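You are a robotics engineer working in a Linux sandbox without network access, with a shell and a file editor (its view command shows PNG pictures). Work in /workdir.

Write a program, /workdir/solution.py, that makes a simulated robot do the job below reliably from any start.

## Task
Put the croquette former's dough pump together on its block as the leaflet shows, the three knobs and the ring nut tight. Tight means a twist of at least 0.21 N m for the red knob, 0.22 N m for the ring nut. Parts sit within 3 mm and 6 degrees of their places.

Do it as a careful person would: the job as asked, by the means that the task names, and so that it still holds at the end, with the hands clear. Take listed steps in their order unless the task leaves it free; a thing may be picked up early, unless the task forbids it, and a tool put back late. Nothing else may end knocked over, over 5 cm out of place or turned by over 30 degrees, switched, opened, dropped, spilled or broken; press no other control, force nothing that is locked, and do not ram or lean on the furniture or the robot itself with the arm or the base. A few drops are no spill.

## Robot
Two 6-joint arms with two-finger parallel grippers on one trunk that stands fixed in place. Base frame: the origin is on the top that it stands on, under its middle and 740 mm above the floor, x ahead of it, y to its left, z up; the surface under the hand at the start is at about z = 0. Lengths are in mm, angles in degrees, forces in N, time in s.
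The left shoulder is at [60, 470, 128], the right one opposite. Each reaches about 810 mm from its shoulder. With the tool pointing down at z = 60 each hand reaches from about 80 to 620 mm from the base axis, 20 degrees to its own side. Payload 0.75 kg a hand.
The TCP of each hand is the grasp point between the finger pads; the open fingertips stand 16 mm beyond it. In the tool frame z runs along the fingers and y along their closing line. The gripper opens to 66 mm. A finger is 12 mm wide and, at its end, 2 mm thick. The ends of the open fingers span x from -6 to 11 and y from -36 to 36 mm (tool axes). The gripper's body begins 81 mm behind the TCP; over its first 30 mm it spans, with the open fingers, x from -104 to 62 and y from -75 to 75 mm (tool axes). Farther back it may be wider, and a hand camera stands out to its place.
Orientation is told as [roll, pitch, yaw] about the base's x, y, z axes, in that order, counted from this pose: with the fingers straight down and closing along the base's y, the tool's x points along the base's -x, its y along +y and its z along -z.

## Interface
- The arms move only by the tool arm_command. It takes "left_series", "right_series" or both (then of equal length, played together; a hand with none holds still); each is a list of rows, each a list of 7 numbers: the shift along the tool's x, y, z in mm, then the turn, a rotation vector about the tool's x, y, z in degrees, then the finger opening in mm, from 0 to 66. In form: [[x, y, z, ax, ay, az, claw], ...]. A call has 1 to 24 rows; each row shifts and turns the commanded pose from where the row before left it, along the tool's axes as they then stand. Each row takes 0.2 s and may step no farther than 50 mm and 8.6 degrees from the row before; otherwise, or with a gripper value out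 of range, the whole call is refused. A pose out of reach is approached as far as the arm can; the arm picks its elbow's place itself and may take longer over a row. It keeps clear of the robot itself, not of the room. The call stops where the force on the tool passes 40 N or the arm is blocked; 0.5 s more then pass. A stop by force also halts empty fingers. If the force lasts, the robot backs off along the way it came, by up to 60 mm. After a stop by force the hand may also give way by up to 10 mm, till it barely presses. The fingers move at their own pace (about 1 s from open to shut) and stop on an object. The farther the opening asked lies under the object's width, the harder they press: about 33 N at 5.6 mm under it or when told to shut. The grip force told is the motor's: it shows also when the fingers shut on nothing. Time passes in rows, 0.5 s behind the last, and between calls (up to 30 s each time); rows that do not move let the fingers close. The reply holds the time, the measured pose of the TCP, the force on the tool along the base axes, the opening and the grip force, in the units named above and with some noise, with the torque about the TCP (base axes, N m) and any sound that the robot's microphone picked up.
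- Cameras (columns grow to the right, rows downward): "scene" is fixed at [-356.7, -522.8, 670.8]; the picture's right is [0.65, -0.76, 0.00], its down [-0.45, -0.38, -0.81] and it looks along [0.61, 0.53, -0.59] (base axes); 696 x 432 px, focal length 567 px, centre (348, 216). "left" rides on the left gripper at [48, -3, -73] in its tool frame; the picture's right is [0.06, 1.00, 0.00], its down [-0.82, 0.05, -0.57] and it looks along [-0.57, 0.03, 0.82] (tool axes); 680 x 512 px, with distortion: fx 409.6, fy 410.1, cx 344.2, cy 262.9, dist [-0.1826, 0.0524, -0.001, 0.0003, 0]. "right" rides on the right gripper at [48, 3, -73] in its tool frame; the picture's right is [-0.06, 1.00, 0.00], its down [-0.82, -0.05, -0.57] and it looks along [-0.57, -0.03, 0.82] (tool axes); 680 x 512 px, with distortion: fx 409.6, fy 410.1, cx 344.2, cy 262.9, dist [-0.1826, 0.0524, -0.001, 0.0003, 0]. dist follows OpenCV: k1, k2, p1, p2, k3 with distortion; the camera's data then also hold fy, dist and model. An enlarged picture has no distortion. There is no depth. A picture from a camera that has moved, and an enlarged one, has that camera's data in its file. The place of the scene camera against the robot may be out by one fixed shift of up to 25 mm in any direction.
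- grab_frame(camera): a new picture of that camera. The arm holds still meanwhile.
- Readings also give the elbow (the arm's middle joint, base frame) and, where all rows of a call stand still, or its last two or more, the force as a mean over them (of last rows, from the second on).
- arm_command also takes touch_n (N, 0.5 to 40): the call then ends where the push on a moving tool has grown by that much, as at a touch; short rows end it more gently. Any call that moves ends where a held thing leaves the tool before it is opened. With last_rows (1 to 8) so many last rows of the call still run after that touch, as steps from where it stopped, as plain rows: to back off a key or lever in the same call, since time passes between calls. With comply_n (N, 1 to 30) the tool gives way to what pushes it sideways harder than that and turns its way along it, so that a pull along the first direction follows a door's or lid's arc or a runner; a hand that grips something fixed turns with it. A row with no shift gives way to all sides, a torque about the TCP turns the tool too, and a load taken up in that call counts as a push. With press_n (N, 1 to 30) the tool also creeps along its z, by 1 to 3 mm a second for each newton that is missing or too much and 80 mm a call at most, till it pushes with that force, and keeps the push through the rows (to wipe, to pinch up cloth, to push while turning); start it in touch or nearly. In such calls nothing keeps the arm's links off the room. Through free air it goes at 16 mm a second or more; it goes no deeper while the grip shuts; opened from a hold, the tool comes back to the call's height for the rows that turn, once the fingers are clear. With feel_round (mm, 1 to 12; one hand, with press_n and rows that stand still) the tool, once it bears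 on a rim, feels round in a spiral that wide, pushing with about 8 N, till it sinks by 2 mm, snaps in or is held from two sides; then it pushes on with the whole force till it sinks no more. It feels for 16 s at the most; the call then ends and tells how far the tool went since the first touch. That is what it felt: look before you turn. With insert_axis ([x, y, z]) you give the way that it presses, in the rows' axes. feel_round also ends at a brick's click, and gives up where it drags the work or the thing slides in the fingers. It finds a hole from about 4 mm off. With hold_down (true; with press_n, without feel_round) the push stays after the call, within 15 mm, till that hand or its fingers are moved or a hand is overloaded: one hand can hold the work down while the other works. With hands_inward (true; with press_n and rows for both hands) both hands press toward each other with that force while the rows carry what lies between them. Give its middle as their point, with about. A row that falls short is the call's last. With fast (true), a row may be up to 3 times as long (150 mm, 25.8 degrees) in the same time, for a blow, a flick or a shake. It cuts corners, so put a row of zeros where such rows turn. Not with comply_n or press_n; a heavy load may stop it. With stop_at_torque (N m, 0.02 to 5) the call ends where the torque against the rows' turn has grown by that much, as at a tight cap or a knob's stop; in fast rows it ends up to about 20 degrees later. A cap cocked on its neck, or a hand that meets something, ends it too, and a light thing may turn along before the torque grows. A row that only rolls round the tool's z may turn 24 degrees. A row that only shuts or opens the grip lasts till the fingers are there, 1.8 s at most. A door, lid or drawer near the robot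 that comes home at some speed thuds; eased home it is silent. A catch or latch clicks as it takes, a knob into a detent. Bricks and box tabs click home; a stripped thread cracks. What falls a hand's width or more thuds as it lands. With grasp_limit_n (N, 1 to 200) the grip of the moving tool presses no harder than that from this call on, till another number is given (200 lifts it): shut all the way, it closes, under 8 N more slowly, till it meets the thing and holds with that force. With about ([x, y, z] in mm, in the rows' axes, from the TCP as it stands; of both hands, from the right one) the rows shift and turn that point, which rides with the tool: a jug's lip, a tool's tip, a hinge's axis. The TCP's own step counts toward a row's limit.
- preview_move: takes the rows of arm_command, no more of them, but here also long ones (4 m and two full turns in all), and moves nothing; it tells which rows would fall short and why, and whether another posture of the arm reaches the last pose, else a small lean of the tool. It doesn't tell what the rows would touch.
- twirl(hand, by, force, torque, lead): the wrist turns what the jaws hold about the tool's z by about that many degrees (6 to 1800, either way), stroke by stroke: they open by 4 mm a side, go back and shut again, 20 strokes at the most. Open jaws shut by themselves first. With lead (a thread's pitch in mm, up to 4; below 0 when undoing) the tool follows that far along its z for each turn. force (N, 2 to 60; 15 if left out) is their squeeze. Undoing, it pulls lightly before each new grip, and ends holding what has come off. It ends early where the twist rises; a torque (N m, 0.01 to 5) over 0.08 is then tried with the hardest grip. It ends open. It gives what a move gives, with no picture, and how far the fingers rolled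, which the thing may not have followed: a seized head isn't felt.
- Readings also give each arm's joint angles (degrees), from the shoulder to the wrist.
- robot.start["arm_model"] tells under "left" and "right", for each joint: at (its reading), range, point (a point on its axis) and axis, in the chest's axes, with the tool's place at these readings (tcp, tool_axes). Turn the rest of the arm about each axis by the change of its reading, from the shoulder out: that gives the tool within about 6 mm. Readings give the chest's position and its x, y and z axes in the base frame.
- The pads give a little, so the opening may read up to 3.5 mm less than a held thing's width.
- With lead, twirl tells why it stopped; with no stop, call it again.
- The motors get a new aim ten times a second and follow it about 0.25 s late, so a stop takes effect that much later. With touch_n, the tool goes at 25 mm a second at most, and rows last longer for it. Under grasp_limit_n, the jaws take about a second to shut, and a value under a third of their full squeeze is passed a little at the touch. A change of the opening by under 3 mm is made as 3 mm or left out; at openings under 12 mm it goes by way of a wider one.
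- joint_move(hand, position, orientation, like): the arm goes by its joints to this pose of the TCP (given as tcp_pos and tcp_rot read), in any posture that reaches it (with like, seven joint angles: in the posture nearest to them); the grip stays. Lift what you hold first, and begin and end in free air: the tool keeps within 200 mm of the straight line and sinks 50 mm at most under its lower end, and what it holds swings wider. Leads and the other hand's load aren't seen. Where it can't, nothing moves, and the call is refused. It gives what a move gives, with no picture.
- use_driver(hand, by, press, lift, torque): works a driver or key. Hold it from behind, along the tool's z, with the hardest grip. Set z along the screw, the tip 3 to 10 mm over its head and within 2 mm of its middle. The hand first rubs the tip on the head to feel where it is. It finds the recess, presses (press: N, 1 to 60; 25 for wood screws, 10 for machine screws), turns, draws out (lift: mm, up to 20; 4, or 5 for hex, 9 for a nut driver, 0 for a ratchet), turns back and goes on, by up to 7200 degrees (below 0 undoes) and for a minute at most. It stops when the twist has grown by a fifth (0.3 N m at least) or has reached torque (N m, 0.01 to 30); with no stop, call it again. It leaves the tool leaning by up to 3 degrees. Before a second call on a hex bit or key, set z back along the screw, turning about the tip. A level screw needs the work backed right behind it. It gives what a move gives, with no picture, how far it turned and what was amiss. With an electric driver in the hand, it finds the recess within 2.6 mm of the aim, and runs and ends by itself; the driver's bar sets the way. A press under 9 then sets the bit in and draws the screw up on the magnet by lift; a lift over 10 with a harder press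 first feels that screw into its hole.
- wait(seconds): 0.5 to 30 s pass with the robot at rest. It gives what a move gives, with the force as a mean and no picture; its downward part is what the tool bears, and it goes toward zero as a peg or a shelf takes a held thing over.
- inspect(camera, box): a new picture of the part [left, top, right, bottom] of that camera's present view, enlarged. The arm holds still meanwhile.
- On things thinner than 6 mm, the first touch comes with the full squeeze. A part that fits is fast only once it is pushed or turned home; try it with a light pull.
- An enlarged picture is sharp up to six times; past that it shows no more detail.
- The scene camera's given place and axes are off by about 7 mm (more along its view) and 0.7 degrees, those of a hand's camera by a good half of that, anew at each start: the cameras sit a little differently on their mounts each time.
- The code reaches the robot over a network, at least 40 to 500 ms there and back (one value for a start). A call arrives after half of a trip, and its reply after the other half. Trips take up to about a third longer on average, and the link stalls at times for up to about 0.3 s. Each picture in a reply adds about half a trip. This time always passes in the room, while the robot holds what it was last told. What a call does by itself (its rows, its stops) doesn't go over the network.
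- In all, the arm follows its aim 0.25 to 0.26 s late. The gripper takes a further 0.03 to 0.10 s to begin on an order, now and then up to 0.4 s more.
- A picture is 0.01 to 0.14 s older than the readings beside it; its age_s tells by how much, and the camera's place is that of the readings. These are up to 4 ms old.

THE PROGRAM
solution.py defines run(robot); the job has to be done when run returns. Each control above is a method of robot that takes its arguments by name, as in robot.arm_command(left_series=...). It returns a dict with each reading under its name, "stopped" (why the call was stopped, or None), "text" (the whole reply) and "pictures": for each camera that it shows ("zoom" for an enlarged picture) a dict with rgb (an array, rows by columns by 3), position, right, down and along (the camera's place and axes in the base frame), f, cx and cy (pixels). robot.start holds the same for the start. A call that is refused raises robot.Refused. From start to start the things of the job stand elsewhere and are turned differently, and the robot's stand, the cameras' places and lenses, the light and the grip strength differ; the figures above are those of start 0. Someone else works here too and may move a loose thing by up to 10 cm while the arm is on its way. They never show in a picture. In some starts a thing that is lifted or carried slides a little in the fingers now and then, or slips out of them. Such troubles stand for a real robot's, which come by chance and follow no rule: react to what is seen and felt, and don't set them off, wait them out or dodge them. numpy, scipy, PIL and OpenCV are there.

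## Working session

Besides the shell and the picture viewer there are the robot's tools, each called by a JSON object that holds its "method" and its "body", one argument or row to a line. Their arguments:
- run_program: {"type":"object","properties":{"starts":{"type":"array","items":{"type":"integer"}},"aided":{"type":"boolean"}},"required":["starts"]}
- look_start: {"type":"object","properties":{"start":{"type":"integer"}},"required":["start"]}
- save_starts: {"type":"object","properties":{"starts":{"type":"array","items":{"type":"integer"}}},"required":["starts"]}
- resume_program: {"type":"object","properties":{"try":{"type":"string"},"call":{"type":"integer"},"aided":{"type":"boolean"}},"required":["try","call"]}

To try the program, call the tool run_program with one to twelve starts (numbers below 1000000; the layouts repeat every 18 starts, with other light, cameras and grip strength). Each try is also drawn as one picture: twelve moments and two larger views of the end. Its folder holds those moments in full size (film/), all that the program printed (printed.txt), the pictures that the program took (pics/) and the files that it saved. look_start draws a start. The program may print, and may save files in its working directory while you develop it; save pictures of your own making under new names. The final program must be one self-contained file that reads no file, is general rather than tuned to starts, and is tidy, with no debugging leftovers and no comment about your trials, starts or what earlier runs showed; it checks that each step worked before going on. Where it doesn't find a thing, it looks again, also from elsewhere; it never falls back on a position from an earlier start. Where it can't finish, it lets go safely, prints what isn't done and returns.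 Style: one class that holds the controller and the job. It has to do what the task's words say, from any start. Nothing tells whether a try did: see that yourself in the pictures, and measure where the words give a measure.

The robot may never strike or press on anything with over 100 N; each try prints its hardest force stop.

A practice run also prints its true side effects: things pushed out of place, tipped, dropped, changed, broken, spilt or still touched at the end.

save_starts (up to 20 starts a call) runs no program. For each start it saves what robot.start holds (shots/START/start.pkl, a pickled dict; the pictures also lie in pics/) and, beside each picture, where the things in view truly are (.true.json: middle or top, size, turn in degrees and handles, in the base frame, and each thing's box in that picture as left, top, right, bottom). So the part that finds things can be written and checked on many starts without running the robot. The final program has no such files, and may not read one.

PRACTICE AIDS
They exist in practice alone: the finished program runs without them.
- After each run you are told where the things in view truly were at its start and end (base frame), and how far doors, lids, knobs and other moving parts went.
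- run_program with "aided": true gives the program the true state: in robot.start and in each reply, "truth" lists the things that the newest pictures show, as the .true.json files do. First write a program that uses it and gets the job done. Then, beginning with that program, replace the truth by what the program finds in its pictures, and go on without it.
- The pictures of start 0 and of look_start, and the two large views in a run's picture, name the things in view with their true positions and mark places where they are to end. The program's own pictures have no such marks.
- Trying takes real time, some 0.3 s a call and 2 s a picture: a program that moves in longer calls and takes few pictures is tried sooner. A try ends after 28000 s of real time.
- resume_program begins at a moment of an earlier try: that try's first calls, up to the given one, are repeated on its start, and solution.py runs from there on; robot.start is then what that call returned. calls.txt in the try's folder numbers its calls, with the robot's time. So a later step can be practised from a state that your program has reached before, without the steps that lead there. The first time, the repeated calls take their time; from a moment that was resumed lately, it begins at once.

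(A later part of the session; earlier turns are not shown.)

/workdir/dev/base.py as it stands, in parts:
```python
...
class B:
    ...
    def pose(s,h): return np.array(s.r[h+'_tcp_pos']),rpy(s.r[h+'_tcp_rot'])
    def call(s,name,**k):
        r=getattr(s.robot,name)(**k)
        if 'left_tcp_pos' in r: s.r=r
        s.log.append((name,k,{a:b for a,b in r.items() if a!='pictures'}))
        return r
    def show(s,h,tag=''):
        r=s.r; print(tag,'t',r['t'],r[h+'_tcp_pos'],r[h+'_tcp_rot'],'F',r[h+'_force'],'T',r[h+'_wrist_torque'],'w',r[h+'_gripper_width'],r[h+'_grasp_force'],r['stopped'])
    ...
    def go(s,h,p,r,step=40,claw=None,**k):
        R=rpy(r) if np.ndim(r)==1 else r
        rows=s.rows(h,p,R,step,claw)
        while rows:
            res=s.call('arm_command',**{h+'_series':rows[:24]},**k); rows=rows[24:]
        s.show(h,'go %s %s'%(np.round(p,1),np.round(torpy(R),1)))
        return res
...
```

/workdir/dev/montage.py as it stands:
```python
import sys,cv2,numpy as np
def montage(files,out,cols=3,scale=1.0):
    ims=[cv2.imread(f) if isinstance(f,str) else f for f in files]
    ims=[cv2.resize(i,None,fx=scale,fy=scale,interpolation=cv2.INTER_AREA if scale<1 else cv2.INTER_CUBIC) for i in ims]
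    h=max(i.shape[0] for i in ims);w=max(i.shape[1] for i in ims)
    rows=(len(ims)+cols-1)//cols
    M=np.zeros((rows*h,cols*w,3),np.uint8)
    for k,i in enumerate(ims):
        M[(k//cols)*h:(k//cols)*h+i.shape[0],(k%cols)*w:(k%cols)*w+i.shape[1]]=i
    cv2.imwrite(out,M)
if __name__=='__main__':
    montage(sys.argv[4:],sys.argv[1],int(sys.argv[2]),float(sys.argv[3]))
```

View /workdir/view/a.png

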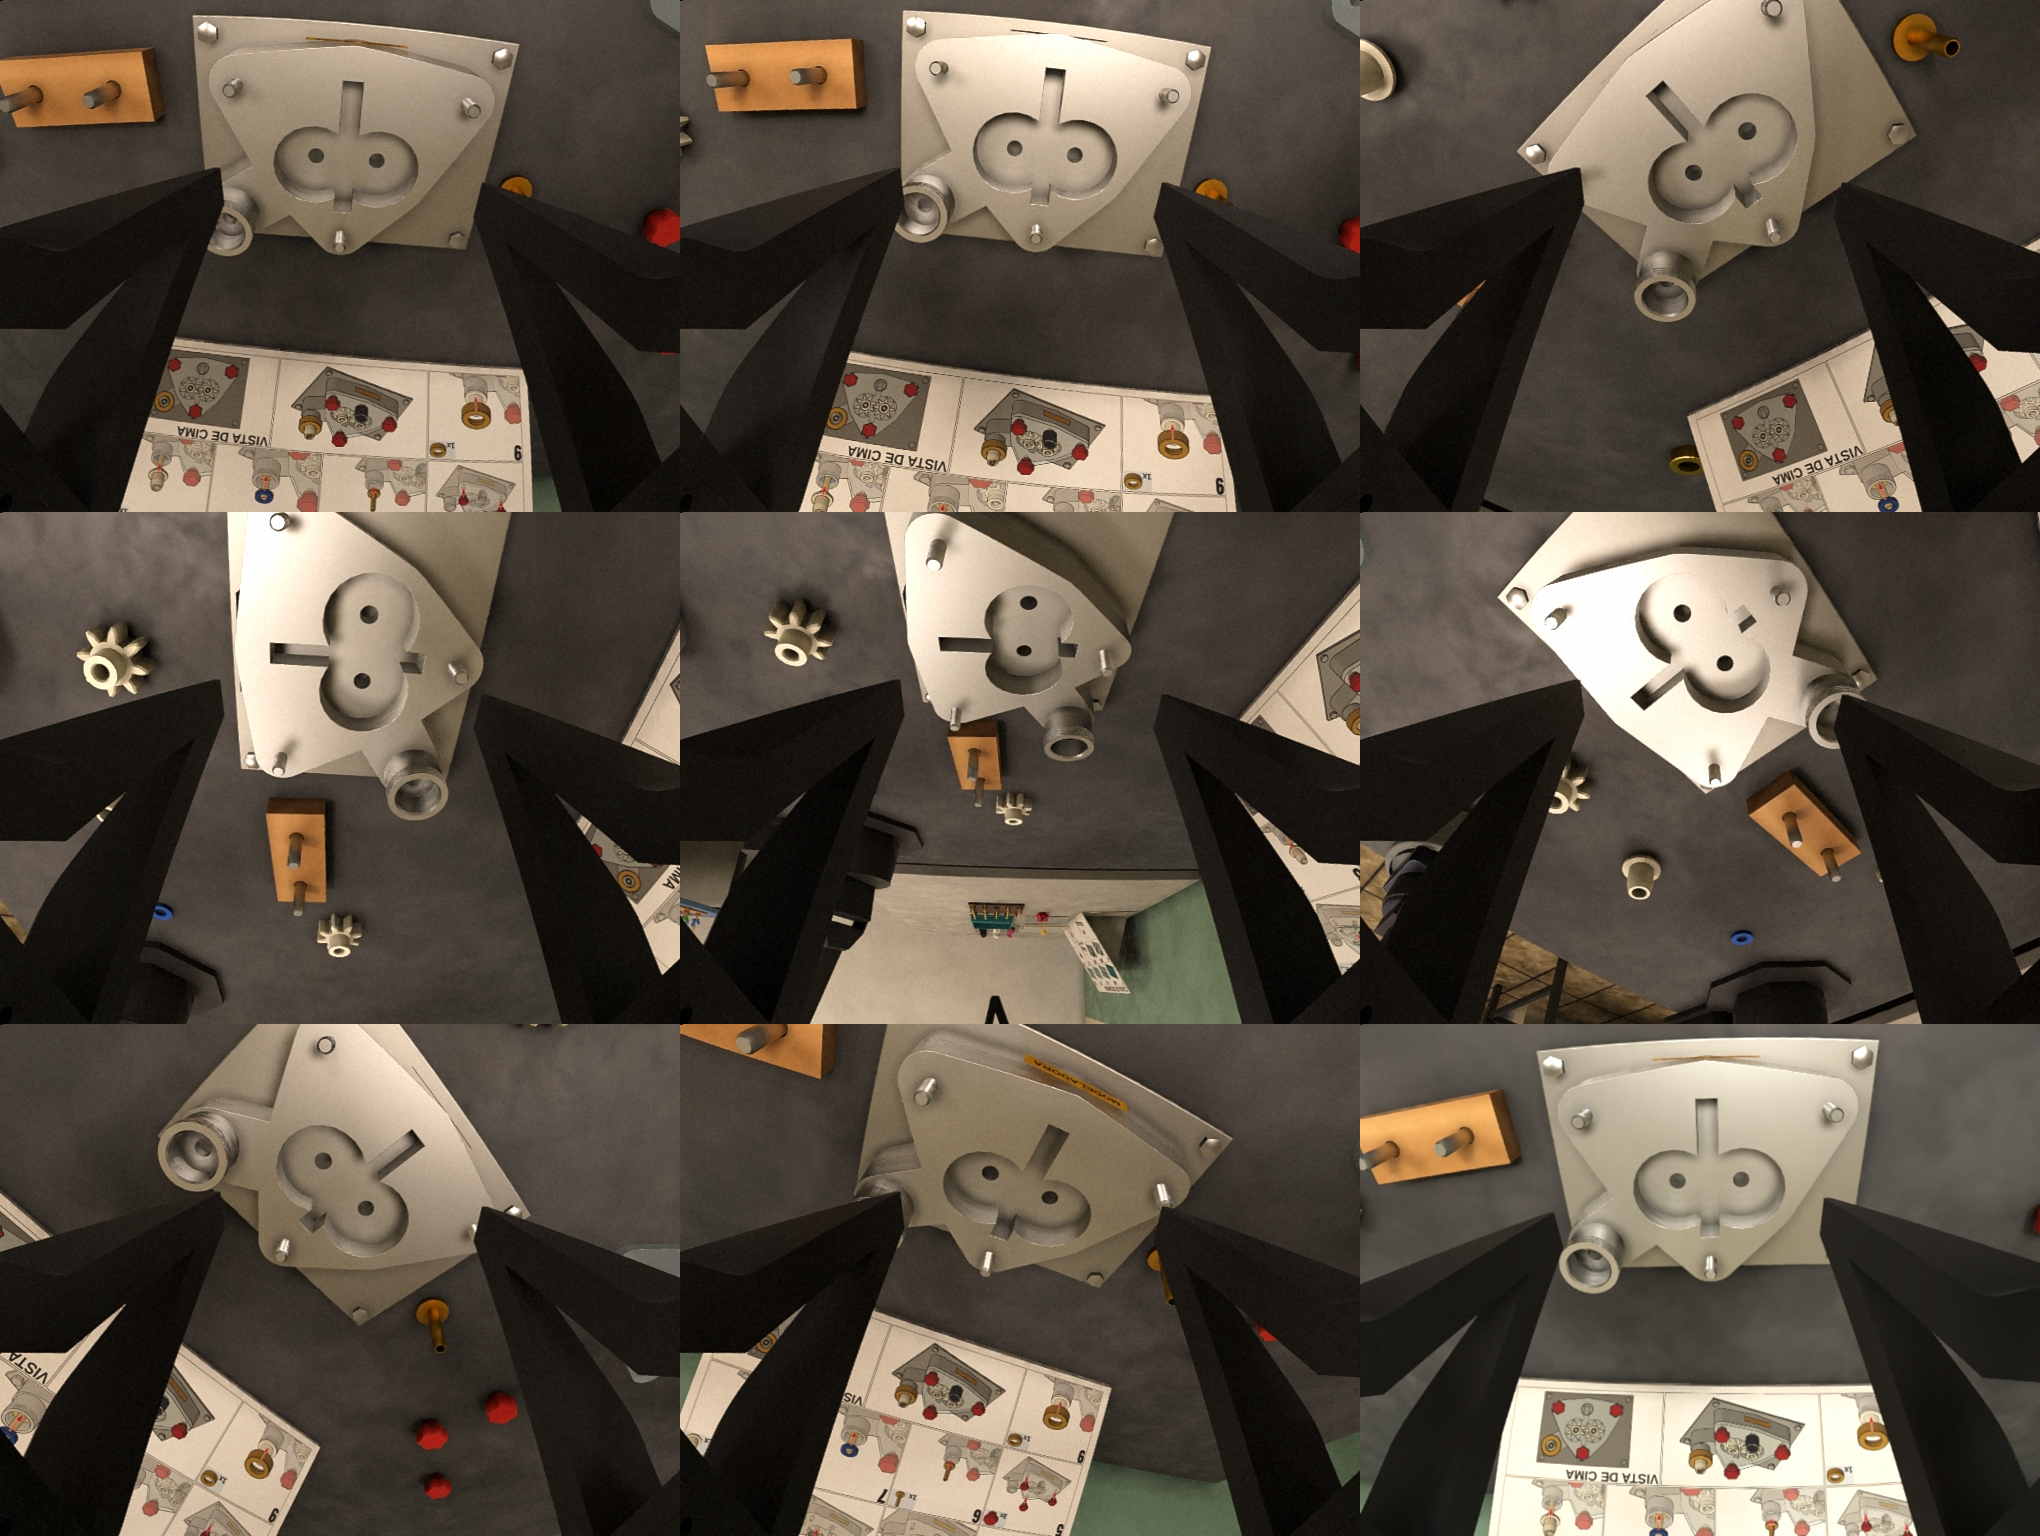

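View /workdir/view/b.png

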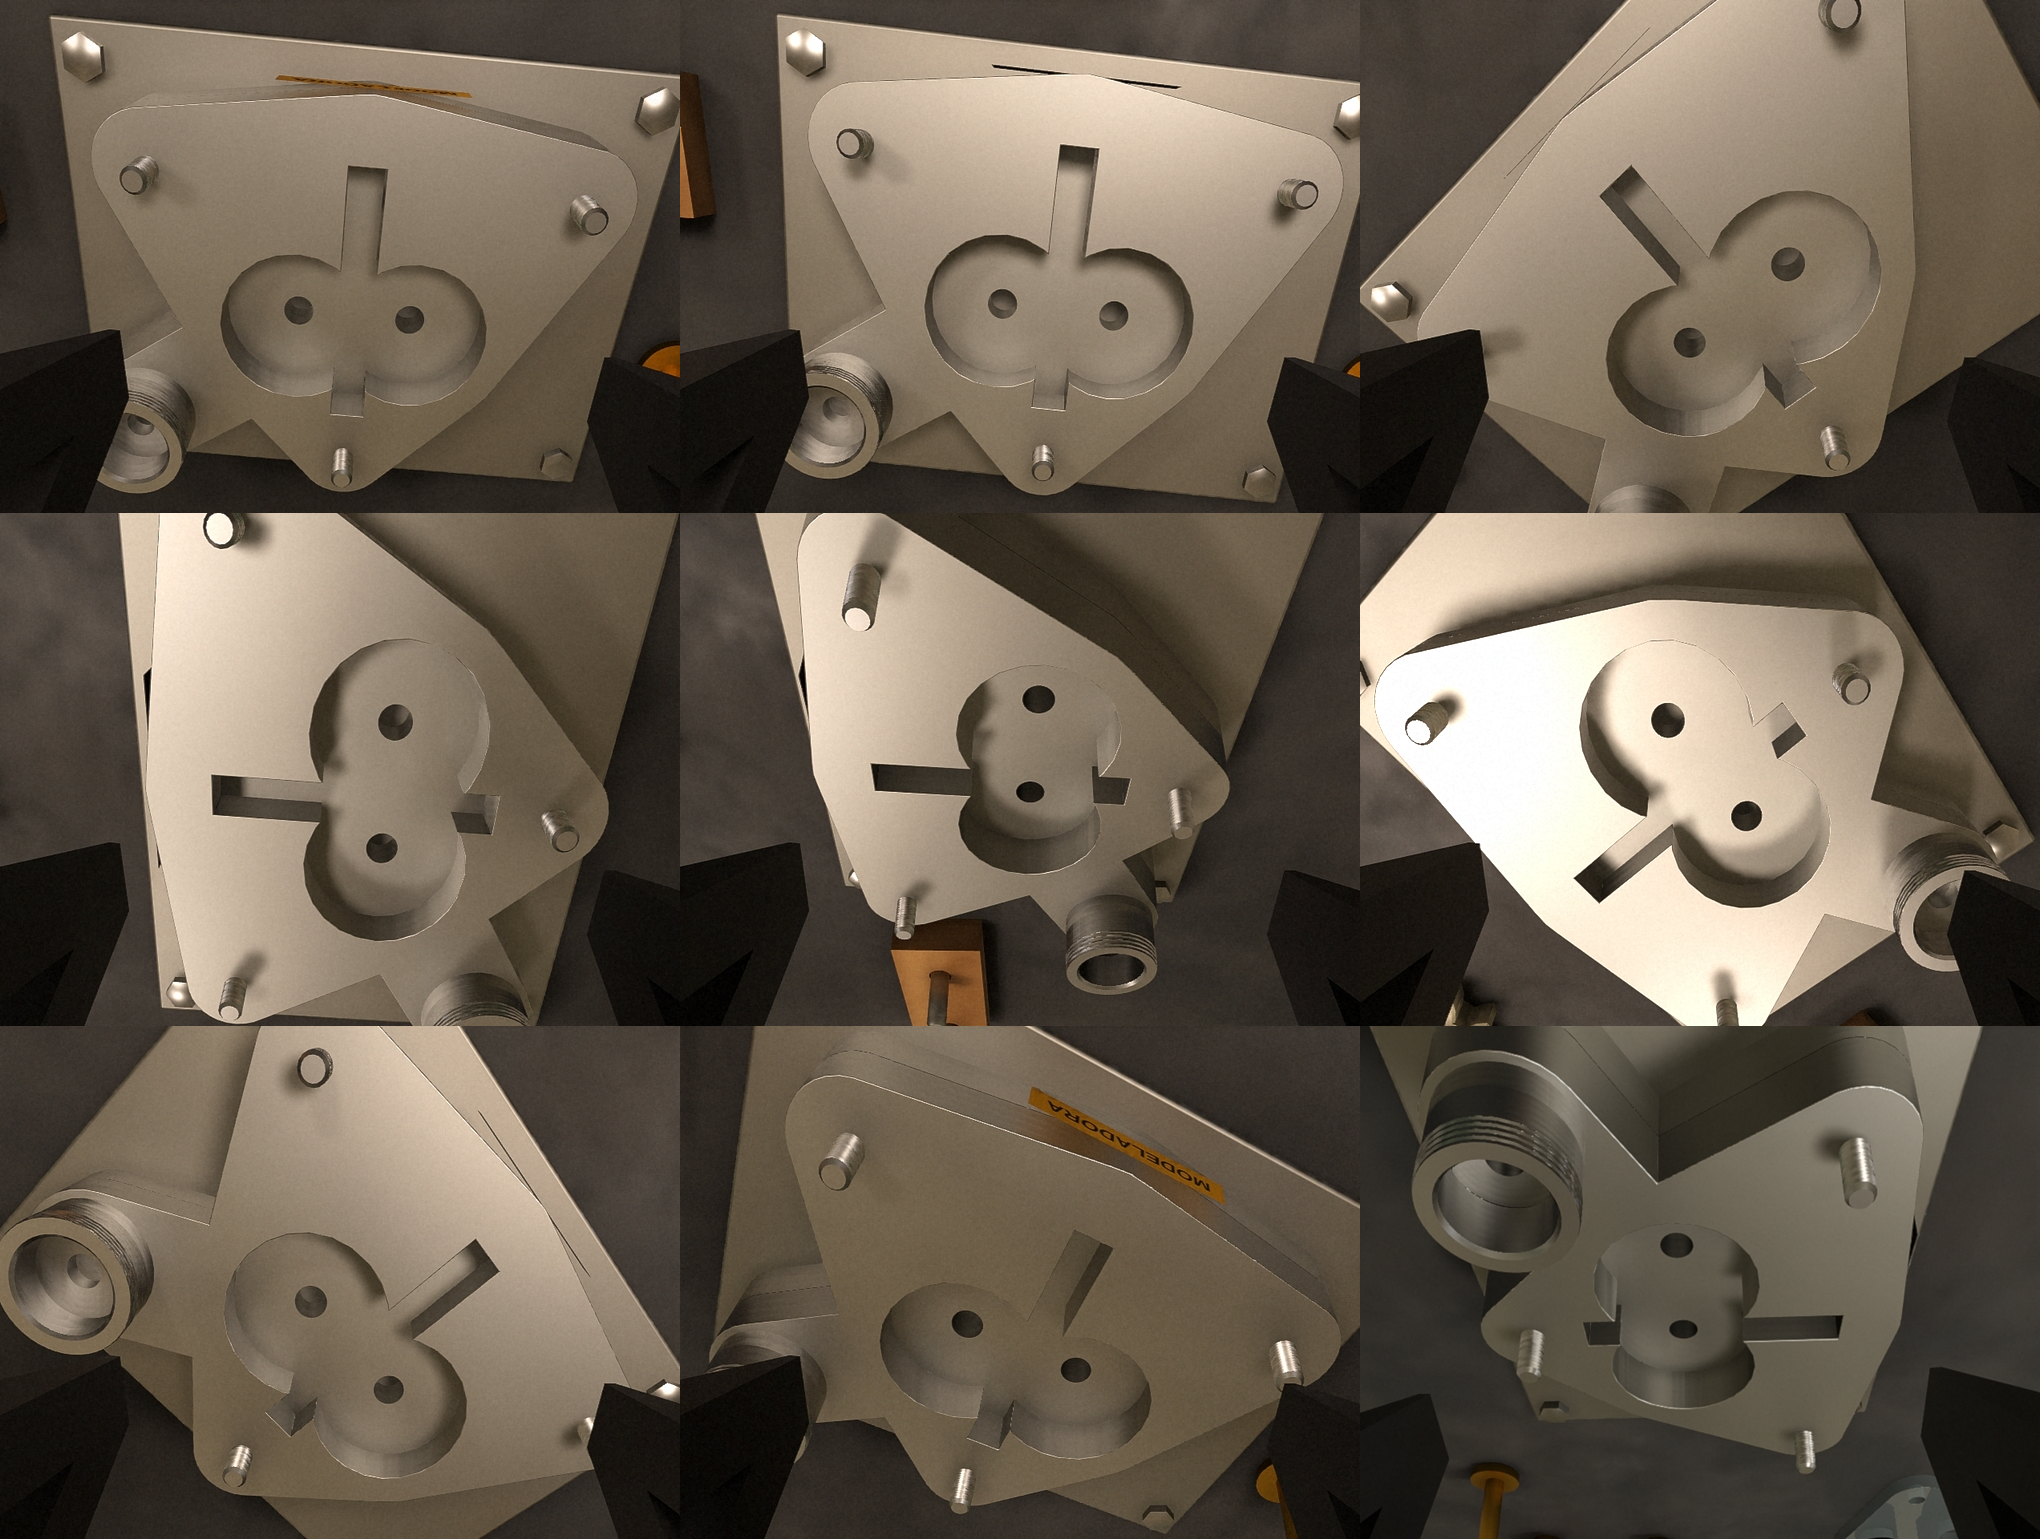

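```bash
cd /workdir/runs/003_start0; python3 ../../dev/montage.py ../../view/a.png 4 0.7 knob0z.png knob1z.png cover0z.png cover1z.png tube0z.png tube1z.png seal0z.png seal1z.png shaft0z.png shaft1z.png nut0z.png nut1z.png
```

```text
(no output)
```

View /workdir/view/a.png

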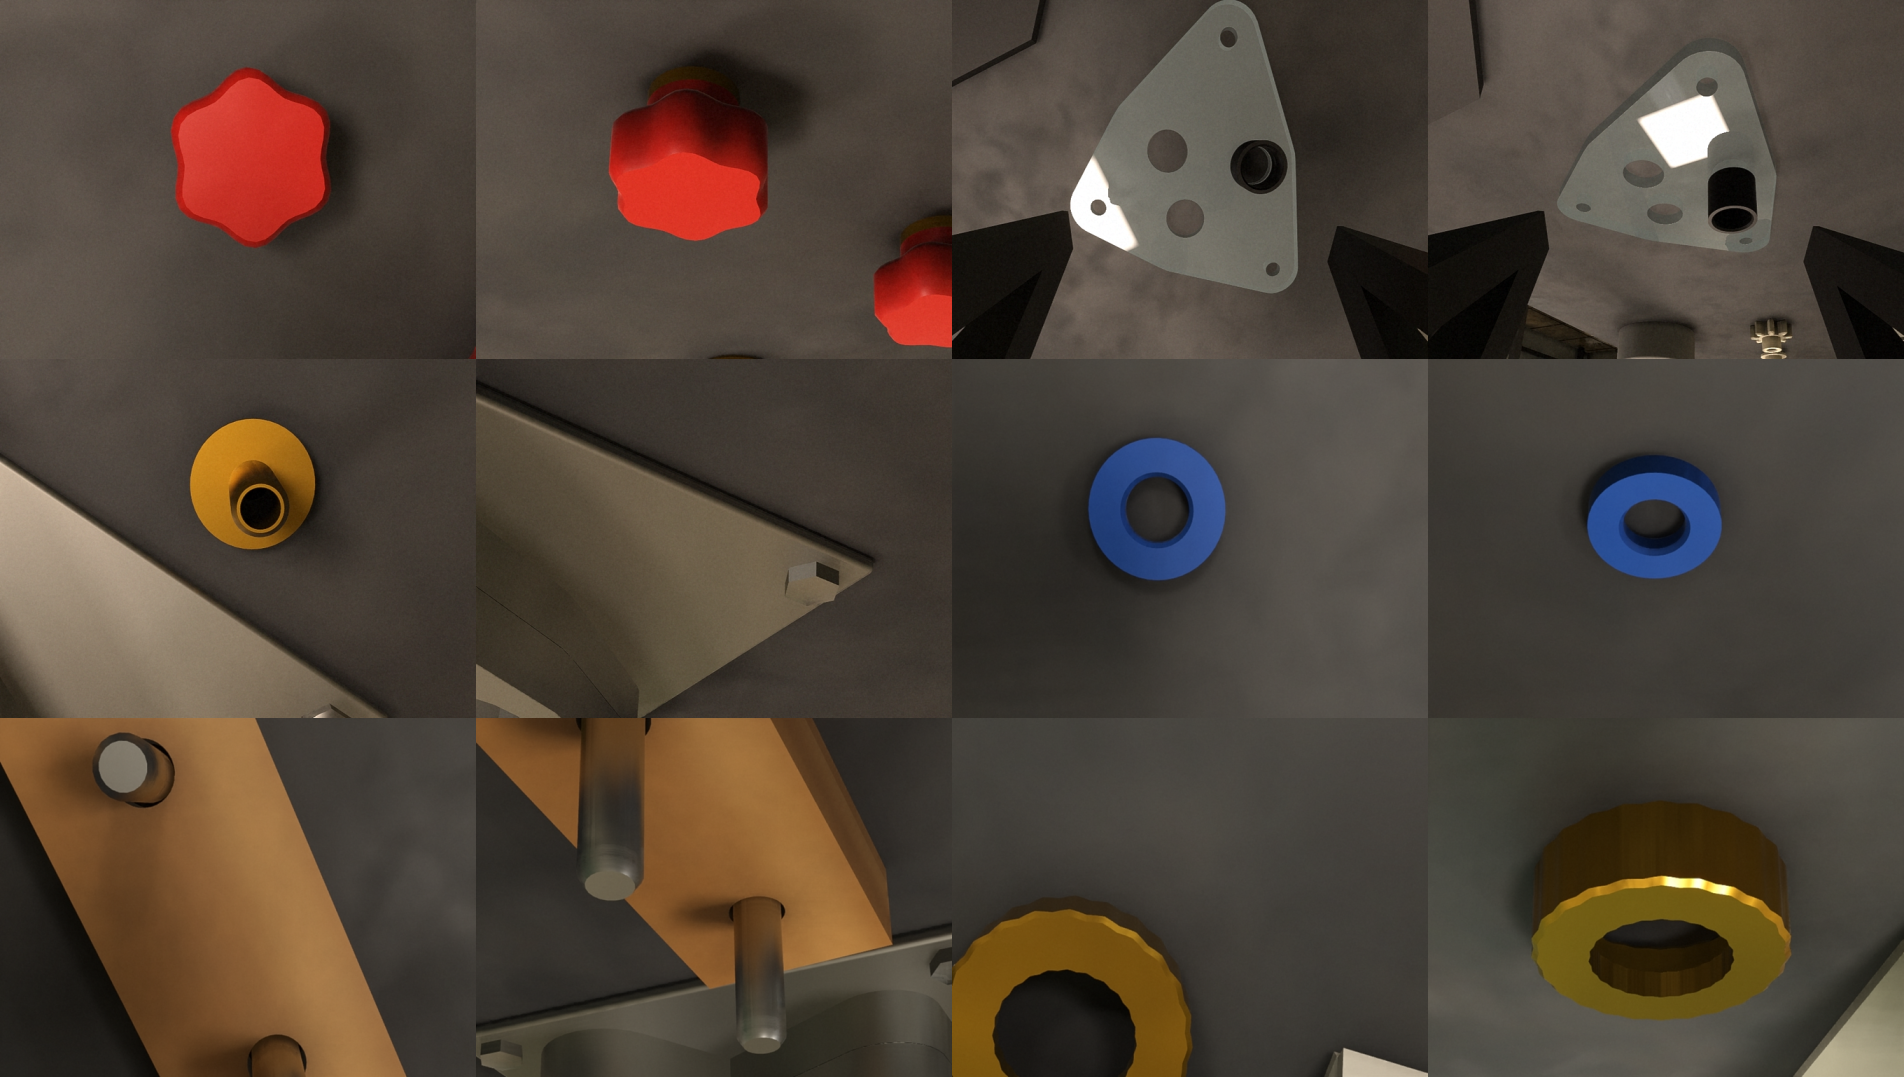

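```bash
cd /workdir; cat > dev/ba0.py <<'E'
import numpy as np,pickle
from scipy.optimize import least_squares
from scipy.spatial.transform import Rotation as Rot
np.set_printoptions(precision=2,suppress=True,linewidth=150)
names=['ls-','ls+','ss-','ss+','b-','b+','s-','s+','sf','cn','cf','pn-','pf+','out']
O={
0:((0,0),{'ls-':(348,166),'ls+':(388,168),'ss-':(331,414),'ss+':(363,416),'b-':(298,310),'b+':(409,320),'s-':(132,178),'s+':(594,219),'sf':(341,477),'cn':(182,327),'cf':(251,419),'pn-':(50,15),'pf+':(572,481)}),
1:((680,0),{'ls-':(1061,145),'ls+':(1099,149),'ss-':(1032,407),'ss+':(1066,409),'b-':(1002,303),'b+':(1113,316),'s-':(851,143),'s+':(1305,194),'sf':(1042,469),'cn':(885,309),'cf':(951,411),'pn-':(778,15),'pf+':(1277,503)}),
3:((0,513),{'ls-':(212,815),'ls+':(212,775),'ss-':(492,833),'ss+':(499,796),'b-':(381,848),'b+':(395,722),'s-':(229,1010),'s+':(222,529),'sf':(566,838),'cn':(381,974),'cf':(490,918),'pn-':(161,1006)}),
4:((680,513),{'ls-':(876,790),'ls+':(871,764),'ss-':(1124,804),'ss+':(1130,779),'b-':(1030,792),'b+':(1039,699),'s-':(905,934),'s+':(857,617),'sf':(1183,830),'cn':(1030,895),'cf':(1123,860),'out':(1111,970)}),
5:((1360,513),{'ls-':(1600,903),'ls+':(1574,878),'ss-':(1806,733),'ss+':(1783,702),'b-':(1746,816),'b+':(1668,720),'s+':(1420,732),'sf':(1856,688),'cn':(1826,914),'cf':(1871,799)}),
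6:((0,1026),{'ls-':(475,1240),'ls+':(499,1271),'ss-':(266,1414),'ss+':(291,1437),'b-':(311,1301),'b+':(388,1389),'s-':(313,1067),'sf':(234,1472),'cn':(210,1224),'out':(62,1285)}),
7:((680,1026),{'ls-':(1074,1230),'ls+':(1113,1248),'ss-':(966,1439),'ss+':(998,1449),'b-':(967,1324),'b+':(1076,1370),'s-':(835,1176),'sf':(959,1505)}),
11:((1360,1026),{'ls-':(1843,1316),'ls+':(1838,1338),'ss-':(1584,1324),'ss+':(1589,1345),'b-':(1677,1245),'b+':(1684,1329),'s-':(1861,1196),'s+':(1806,1467),'sf':(1528,1373),'cn':(1659,1181),'out':(1500,1209)}),
}
P={k:pickle.load(open(f'runs/003_start0/bl{k}z.pkl','rb'))['pic'] for k in O}
X0={'ls-':(-50,-6,34),'ls+':(-50,6,34),'ss-':(30,-6,34),'ss+':(30,6,34),'b-':(0,-20,18),'b+':(0,20,18),'s-':(-42,-68,52),'s+':(-42,68,52),'sf':(52,0,52),'cn':(5,-60,34),'cf':(35,-30,34),'pn-':(-80,-95,4),'pf+':(75,95,4),'out':(40,-75,60)}
ks=list(O)
def cam(k,x):
    p=P[k];R=np.c_[p['right'],p['down'],p['along']]
    return Rot.from_rotvec(x[:3]).as_matrix()@R,p['position']-[300,0,0]+x[3:]
def res(v):
    X=dict(zip(names,v[:3*len(names)].reshape(-1,3)));C=v[3*len(names):].reshape(-1,6);r=[]
    for k,c in zip(ks,C):
        R,t=cam(k,c);p=P[k]
        for n,uv in O[k][1].items():
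            q=R.T@(X[n]-t); r+=[p['f']*q[0]/q[2]+p['cx']-.5-(uv[0]-O[k][0][0]),p['f']*q[1]/q[2]+p['cy']-.5-(uv[1]-O[k][0][1])]
    r+=list(100*(X['b-']+X['b+'])[:2])+[100*(X['b-'][0]-X['b+'][0]),100*(X['b+'][1]-X['b-'][1]-40),100*(X['s-'][2]-X['s+'][2]),100*(X['s-'][2]-X['sf'][2]),100*(X['pn-'][2]-4)]
    return np.array(r)
v=least_squares(res,np.r_[np.array([X0[n] for n in names]).ravel(),np.zeros(6*len(ks))],x_scale='jac')
print(np.std(v.fun))
for n,x in zip(names,v.x[:3*len(names)].reshape(-1,3)): print(n,x)
for k,c in zip(ks,v.x[3*len(names):].reshape(-1,6)): print(k,np.degrees(c[:3]),c[3:])
print({k:(v if k!='rgb' else 0) for k,v in P[0].items()})
pickle.dump({k:cam(k,c) for k,c in zip(ks,v.x[3*len(names):].reshape(-1,6))},open('dev/cams0.pkl','wb'))
E
python3 dev/ba0.py
```

```text
0.575653861440574
ls- [-52.68  -6.02  40.54]
ls+ [-52.85   5.67  40.33]
ss- [31.21 -5.43 41.34]
ss+ [31.01  6.02 41.05]
b- [  0.   -20.    23.16]
b+ [-0.   20.   23.16]
s- [-46.88 -66.42  55.96]
s+ [-47.42  65.87  55.96]
sf [48.56 -0.1  55.96]
cn [  2.73 -58.34  40.39]
cf [ 35.9  -34.26  41.12]
pn- [ -80.62 -102.2     4.  ]
pf+ [ 74.23 103.55   5.88]
out [ 36.93 -73.41  65.46]
0 [-0.98 -0.51  1.63] [-8.03 -7.71  4.  ]
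1 [-1.02 -0.91  1.89] [-9.68 -6.77  3.58]
3 [-1.15 -2.02  1.62] [-18.04  -5.5    3.19]
4 [-0.65 -0.9   1.48] [-14.07  -4.94   4.38]
5 [-1.08 -1.77  1.42] [-17.56  -2.83   4.5 ]
6 [-2.19 -1.06  1.62] [-9.72 -0.97  6.12]
7 [-1.74 -0.57  1.12] [-9.38 -6.56  6.1 ]
11 [ 0.03 -1.    1.58] [-8.22  3.03  1.41]
{'position': array([209.2,   1. , 274.6]), 'right': array([-0.06,  1.  ,  0.  ]), 'down': array([0.82, 0.04, 0.58]), 'along': array([ 0.58,  0.04, -0.82]), 'f': 738.4, 'cx': 349.2, 'cy': 506.3, 'age_s': 0.041, 'rgb': 0}
```

```bash
cd /workdir; cat > dev/kin.py <<'E'
import numpy as np,pickle
from scipy.spatial.transform import Rotation as Rot
np.set_printoptions(precision=2,suppress=True,linewidth=170)
DOWN=np.diag([-1.,1.,-1.])
def rpy(r): return Rot.from_euler('xyz',r,degrees=True).as_matrix()@DOWN
def torpy(R): return Rot.from_matrix(R@DOWN).as_euler('xyz',degrees=True)
J=[0,1,3,4,5,6]
class Kin:
    def __init__(s,m,chest=np.array([0,0,128.])):
        s.at=np.array(m['at'])[J]; s.P=np.array(m['point'])[J]+chest; s.A=np.array(m['axis'])[J]; s.A/=np.linalg.norm(s.A,axis=1)[:,None]
        s.tcp=np.array(m['tcp'])+chest; s.R=Rot.from_matrix(np.array(m['tool_axes']).T).as_matrix()
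    def fk(s,q,full=False):
        R=np.eye(3);t=np.zeros(3);P=[];A=[]
        for i in range(6):
            P.append(R@s.P[i]+t);A.append(R@s.A[i])
            r=Rot.from_rotvec(s.A[i]*(q[i]-s.at[i]),degrees=True).as_matrix()
            t=R@(s.P[i]-r@s.P[i])+t;R=R@r
        if full: return R@s.tcp+t,R@s.R,np.array(P),np.array(A)
        return R@s.tcp+t,R@s.R
    def jac(s,q):
        p,R,P,A=s.fk(q,True)
        return np.r_[np.cross(A,p-P).T*np.pi/180,A.T]
    def ik(s,p,R,q):
        q=np.array(q,float)
        for i in range(30):
            p0,R0=s.fk(q);e=np.r_[p-p0,Rot.from_matrix(R@R0.T).as_rotvec(degrees=True)]
            d=np.linalg.solve(s.jac(q),e);q+=d*min(1,15/np.abs(d).max())
            if np.abs(d).max()<1e-5:break
        return q
def cmd_end(p,R,rows):
    for r in rows:
        p=p+R@np.array(r[:3]);R=R@Rot.from_rotvec(r[3:6],degrees=True).as_matrix()
    return p,R
E
cat > dev/a1.py <<'E'
from kin import *
st=pickle.load(open('shots/0/start.pkl','rb'))
L=pickle.load(open('runs/003_start0/log.pkl','rb'))
K={h:Kin(st['arm_model'][h]) for h in ['left','right']}
for h in K:
    k=K[h];p,R,P,A=k.fk(np.zeros(6),True);print(h,p,'\n',R,'\n',P,'\n',A)
prev=st
for n,k,r in L:
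    if n!='arm_command':continue
    h='left' if 'left_series' in k else 'right'
    q=np.array(r[h+'_joint angles'])[J];q0=np.array(prev[h+'_joint angles'])[J]
    p,R=K[h].fk(q)
    pm,Rm=np.array(r[h+'_tcp_pos']),rpy(r[h+'_tcp_rot'])
    pc,Rc=cmd_end(np.array(prev[h+'_tcp_pos']),rpy(prev[h+'_tcp_rot']),k[h+'_series'])
    if 'out of reach' not in r['text']:
        qc=K[h].ik(pc,Rc,q);qm=K[h].ik(pm,Rm,q)
        print(h[0],'fkerr',p-pm,'dq',np.round(q-q0),'err',qm-qc,'q',q[1:3])
    prev=r
for n,k,r in L[:6]: print(n)
p=pickle.load(open('runs/003_start0/bl0.pkl','rb'));print({k:v for k,v in p['pic'].items() if k!='rgb'})
E
python3 dev/a1.py
```

```text
left [119.41 469.95 927.77] 
 [[ 1.  0. -0.]
 [-0.  1.  0.]
 [ 0. -0.  1.]] 
 [[ 60.   470.    80.  ]
 [ 60.   470.   128.  ]
 [119.55 470.   428.02]
 [119.51 470.07 628.01]
 [119.5  469.96 728.02]
 [119.52 470.02 832.85]] 
 [[ 0.  0. -1.]
 [-0.  1.  0.]
 [-0.  1.  0.]
 [-0. -0. -1.]
 [-0.  1.  0.]
 [ 0.  0. -1.]]
right [ 119.45 -470.01  927.82] 
 [[ 1. -0. -0.]
 [ 0.  1. -0.]
 [ 0.  0.  1.]] 
 [[  60.   -470.     80.  ]
 [  60.   -470.    128.  ]
 [ 119.53 -469.94  428.05]
 [ 119.53 -470.    628.  ]
 [ 119.53 -469.98  728.08]
 [ 119.53 -470.04  832.8 ]] 
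 [[ 0.  0.  1.]
 [-0.  1.  0.]
 [-0.  1. -0.]
 [-0.  0.  1.]
 [-0.  1. -0.]
 [-0. -0.  1.]]
r fkerr [ 0.32 -0.07 -0.2 ] dq [-24. -23.  19.   0.   3. -23.] err [-0.24  0.26 -0.43  0.32  0.18 -0.01] q [-20.  104.2]
l fkerr [ 0.63  0.1  -0.28] dq [ 14.  11. -11.  -0.  -0.  14.] err [ 0.13 -1.1   1.93 -0.25 -0.5  -0.31] q [32.5 47.6]
l fkerr [-0.28 -0.08  0.42] dq [  3. -20.  43.  -9. -26. -47.] err [-0.17  0.98  0.11  0.24 -0.11  0.14] q [29.6 57.7]
l fkerr [-0.27  0.26 -0.22] dq [ -2.  -0.  -0.  -0.   0. -48.] err [ 0.54  0.3   0.54 -0.03  0.05  0.24] q [29.5 57.3]
l fkerr [-0.43 -0.26 -0.01] dq [-13. -27.  43.  20. -36. -22.] err [-0.66 -0.15 -0.92  0.72  0.55 -1.48] q [  2.9 100.6]
l fkerr [-0.1  -0.11  0.65] dq [ 11.  31. -52. -20.  39. -25.] err [-0.42 -1.34  1.74  0.53 -0.74  0.45] q [33.8 48.2]
l fkerr [-0.21  0.07 -0.54] dq [  8.  10. -16.  -1.   7. 186.] err [ 0.29 -0.06 -0.09 -0.67 -0.15 -0.78] q [43.3 31.8]
l fkerr [0.29 0.27 0.02] dq [ -24.   -4.   13.   14.    5. -104.] err [-0.43 -1.14  0.53  0.55 -0.22 -0.57] q [27.7 69.9]
l fkerr [ 0.01 -0.11  0.28] dq [ -7. -38.  66.  24. -74. -26.] err [ 0.12  1.02 -0.82  0.57  0.39 -1.04] q [-10.  135.5]
l fkerr [-0.23 -0.19 -0.4 ] dq [ -6.  21. -37. -27.  62.  14.] err [-0.28 -1.1   1.1   0.56 -0.44 -0.13] q [10.7 98.5]
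l fkerr [ 0.25 -0.14  0.66] dq [-27. -32.  48.  48. -47. -60.] err [-0.11  0.85 -0.82 -0.08  0.19 -0.37] q [-20.9 146.8]
l fkerr [ 0.18 -0.15  0.14] dq [-78.  -3.  18.  40.  -5. -90.] err [ 1.27 -0.36 -0.84  0.5   0.09  1.08] q [-22.5 138.6]
l fkerr [ 0.13 -0.03  0.19] dq [ 17.   2. -33. -28.  11. 145.] err [-1.01  0.04  1.38  0.93 -0.63 -1.43] q [-20.3 106. ]
r fkerr [-0.25 -0.    0.06] dq [ 51.  54. -58.  -1.   5.  51.] err [ 0.06  0.08  0.82 -0.51 -0.24 -0.22] q [33.7 46.4]
r fkerr [-0.28  0.28  0.03] dq [ -2.  -3.  10.  -0.  -6. -47.] err [ 0.6   1.58 -1.3  -0.52  0.34  0.86] q [30.3 56.2]
r fkerr [-0.13 -0.17  0.02] dq [ -4.  -1.   1.   1.   0. -49.] err [-0.35  0.03  0.35  0.38  0.18 -0.22] q [29.2 57.1]
r fkerr [-0.23 -0.18 -0.1 ] dq [-15. -29.  50.  26. -42. -28.] err [-0.26  0.   -0.83  0.37  0.62 -0.77] q [  0.4 107.6]
r fkerr [ 0.17 -0.16  0.21] dq [ 13.  33. -58. -26.  45. -18.] err [-0.24 -2.03  2.73  0.33 -1.41  0.41] q [33.1 49.3]
r fkerr [ 0.02 -0.05 -0.03] dq [ -5. -51.  74.   0. -22.   1.] err [ 0.68  0.75 -0.44  0.33 -0.42  0.78] q [-15.6 131.7]
r fkerr [ 0.13 -0.3  -0.36] dq [  1. -48.  28.  -1. -15.   1.] err [-0.24 -0.92 -0.04  0.12  0.66 -0.39] q [-63.2 159.2]
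r fkerr [-0.29 -0.01 -0.38] dq [-16.  75. -64.  -2.  24. -16.] err [-0.02 -0.67  2.01  0.28 -0.86 -0.33] q [12.2 95.3]
r fkerr [0.29 0.17 0.08] dq [-19. -37.  51.  38. -55. -45.] err [ 0.71  0.8  -1.15 -1.03 -0.19  0.98] q [-24.5 146.2]
r fkerr [0.15 0.26 0.36] dq [ -0. -48.  97.  -5. -94.   6.] err [-0.28  1.02 -0.37  0.21  0.15 -0.41] q [ 12.8 110.3]
arm_command
arm_command
grab_frame
inspect
arm_command
grab_frame
{'position': array([209.1,   1.1, 274.7]), 'right': array([-0.05,  1.  ,  0.01]), 'down': array([0.82, 0.04, 0.58]), 'along': array([ 0.58,  0.04, -0.82]), 'f': 409.6, 'cx': 344.2, 'cy': 262.9, 'fy': 410.1, 'dist': array([-0.18,  0.05, -0.  ,  0.  ,  0.  ]), 'model': 'radial', 'age_s': 0.051}
```

```bash
cd /workdir; cat > dev/e3.py <<'E'
def rows_through(p,R,poses,claw):
    out=[]
    for p1,R1 in poses:
        out.append([*map(float,R.T@(p1-p)),*map(float,Rot.from_matrix(R.T@R1).as_rotvec(degrees=True)),claw]);p,R=p1,R1
    return out
def run(robot):
    b=B(robot);h='right'
    K=Kin(robot.start['arm_model'][h])
    b.go('left',[300,400,260],[0,0,0])
    b.go(h,[290,-30,150],[0,0,45])
    def qm(): return K.ik(*b.pose(h),np.array(b.r[h+'_joint angles'])[J])
    for i in range(8):
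        b.call('arm_command',right_series=[[0,1,0,0,0,0,66]]);b.show(h,'y+1')
    for i in range(6):
        b.call('arm_command',right_series=[[0,0,-2,0,0,0,66]]);b.show(h,'up2')
    for i in range(3):
        b.call('wait',seconds=2);b.show(h,'wait')
    for j in range(6):
        b.go(h,[290,-30,150],[0,0,45])
        for a in [3,.3,.6,1,1.5,2,-3,-.3,-.6,-1,-1.5,-2,1,-1,2,-2]:
            q=qm();qc=q.copy();qc[j]+=a
            p,R=b.pose(h)
            r=b.call('arm_command',right_series=rows_through(p,R,[K.fk(q+(qc-q)*f) for f in [.5,1,1]],66))
            print('J',j,'a',a,'moved',qm()-q,'t',r['t'],r[h+'_force'],r[h+'_wrist_torque'])
    pickle.dump(b.log,open('log.pkl','wb'))
E
cat dev/kin.py dev/base.py dev/e3.py > solution.py
```

```text
(no output)
```

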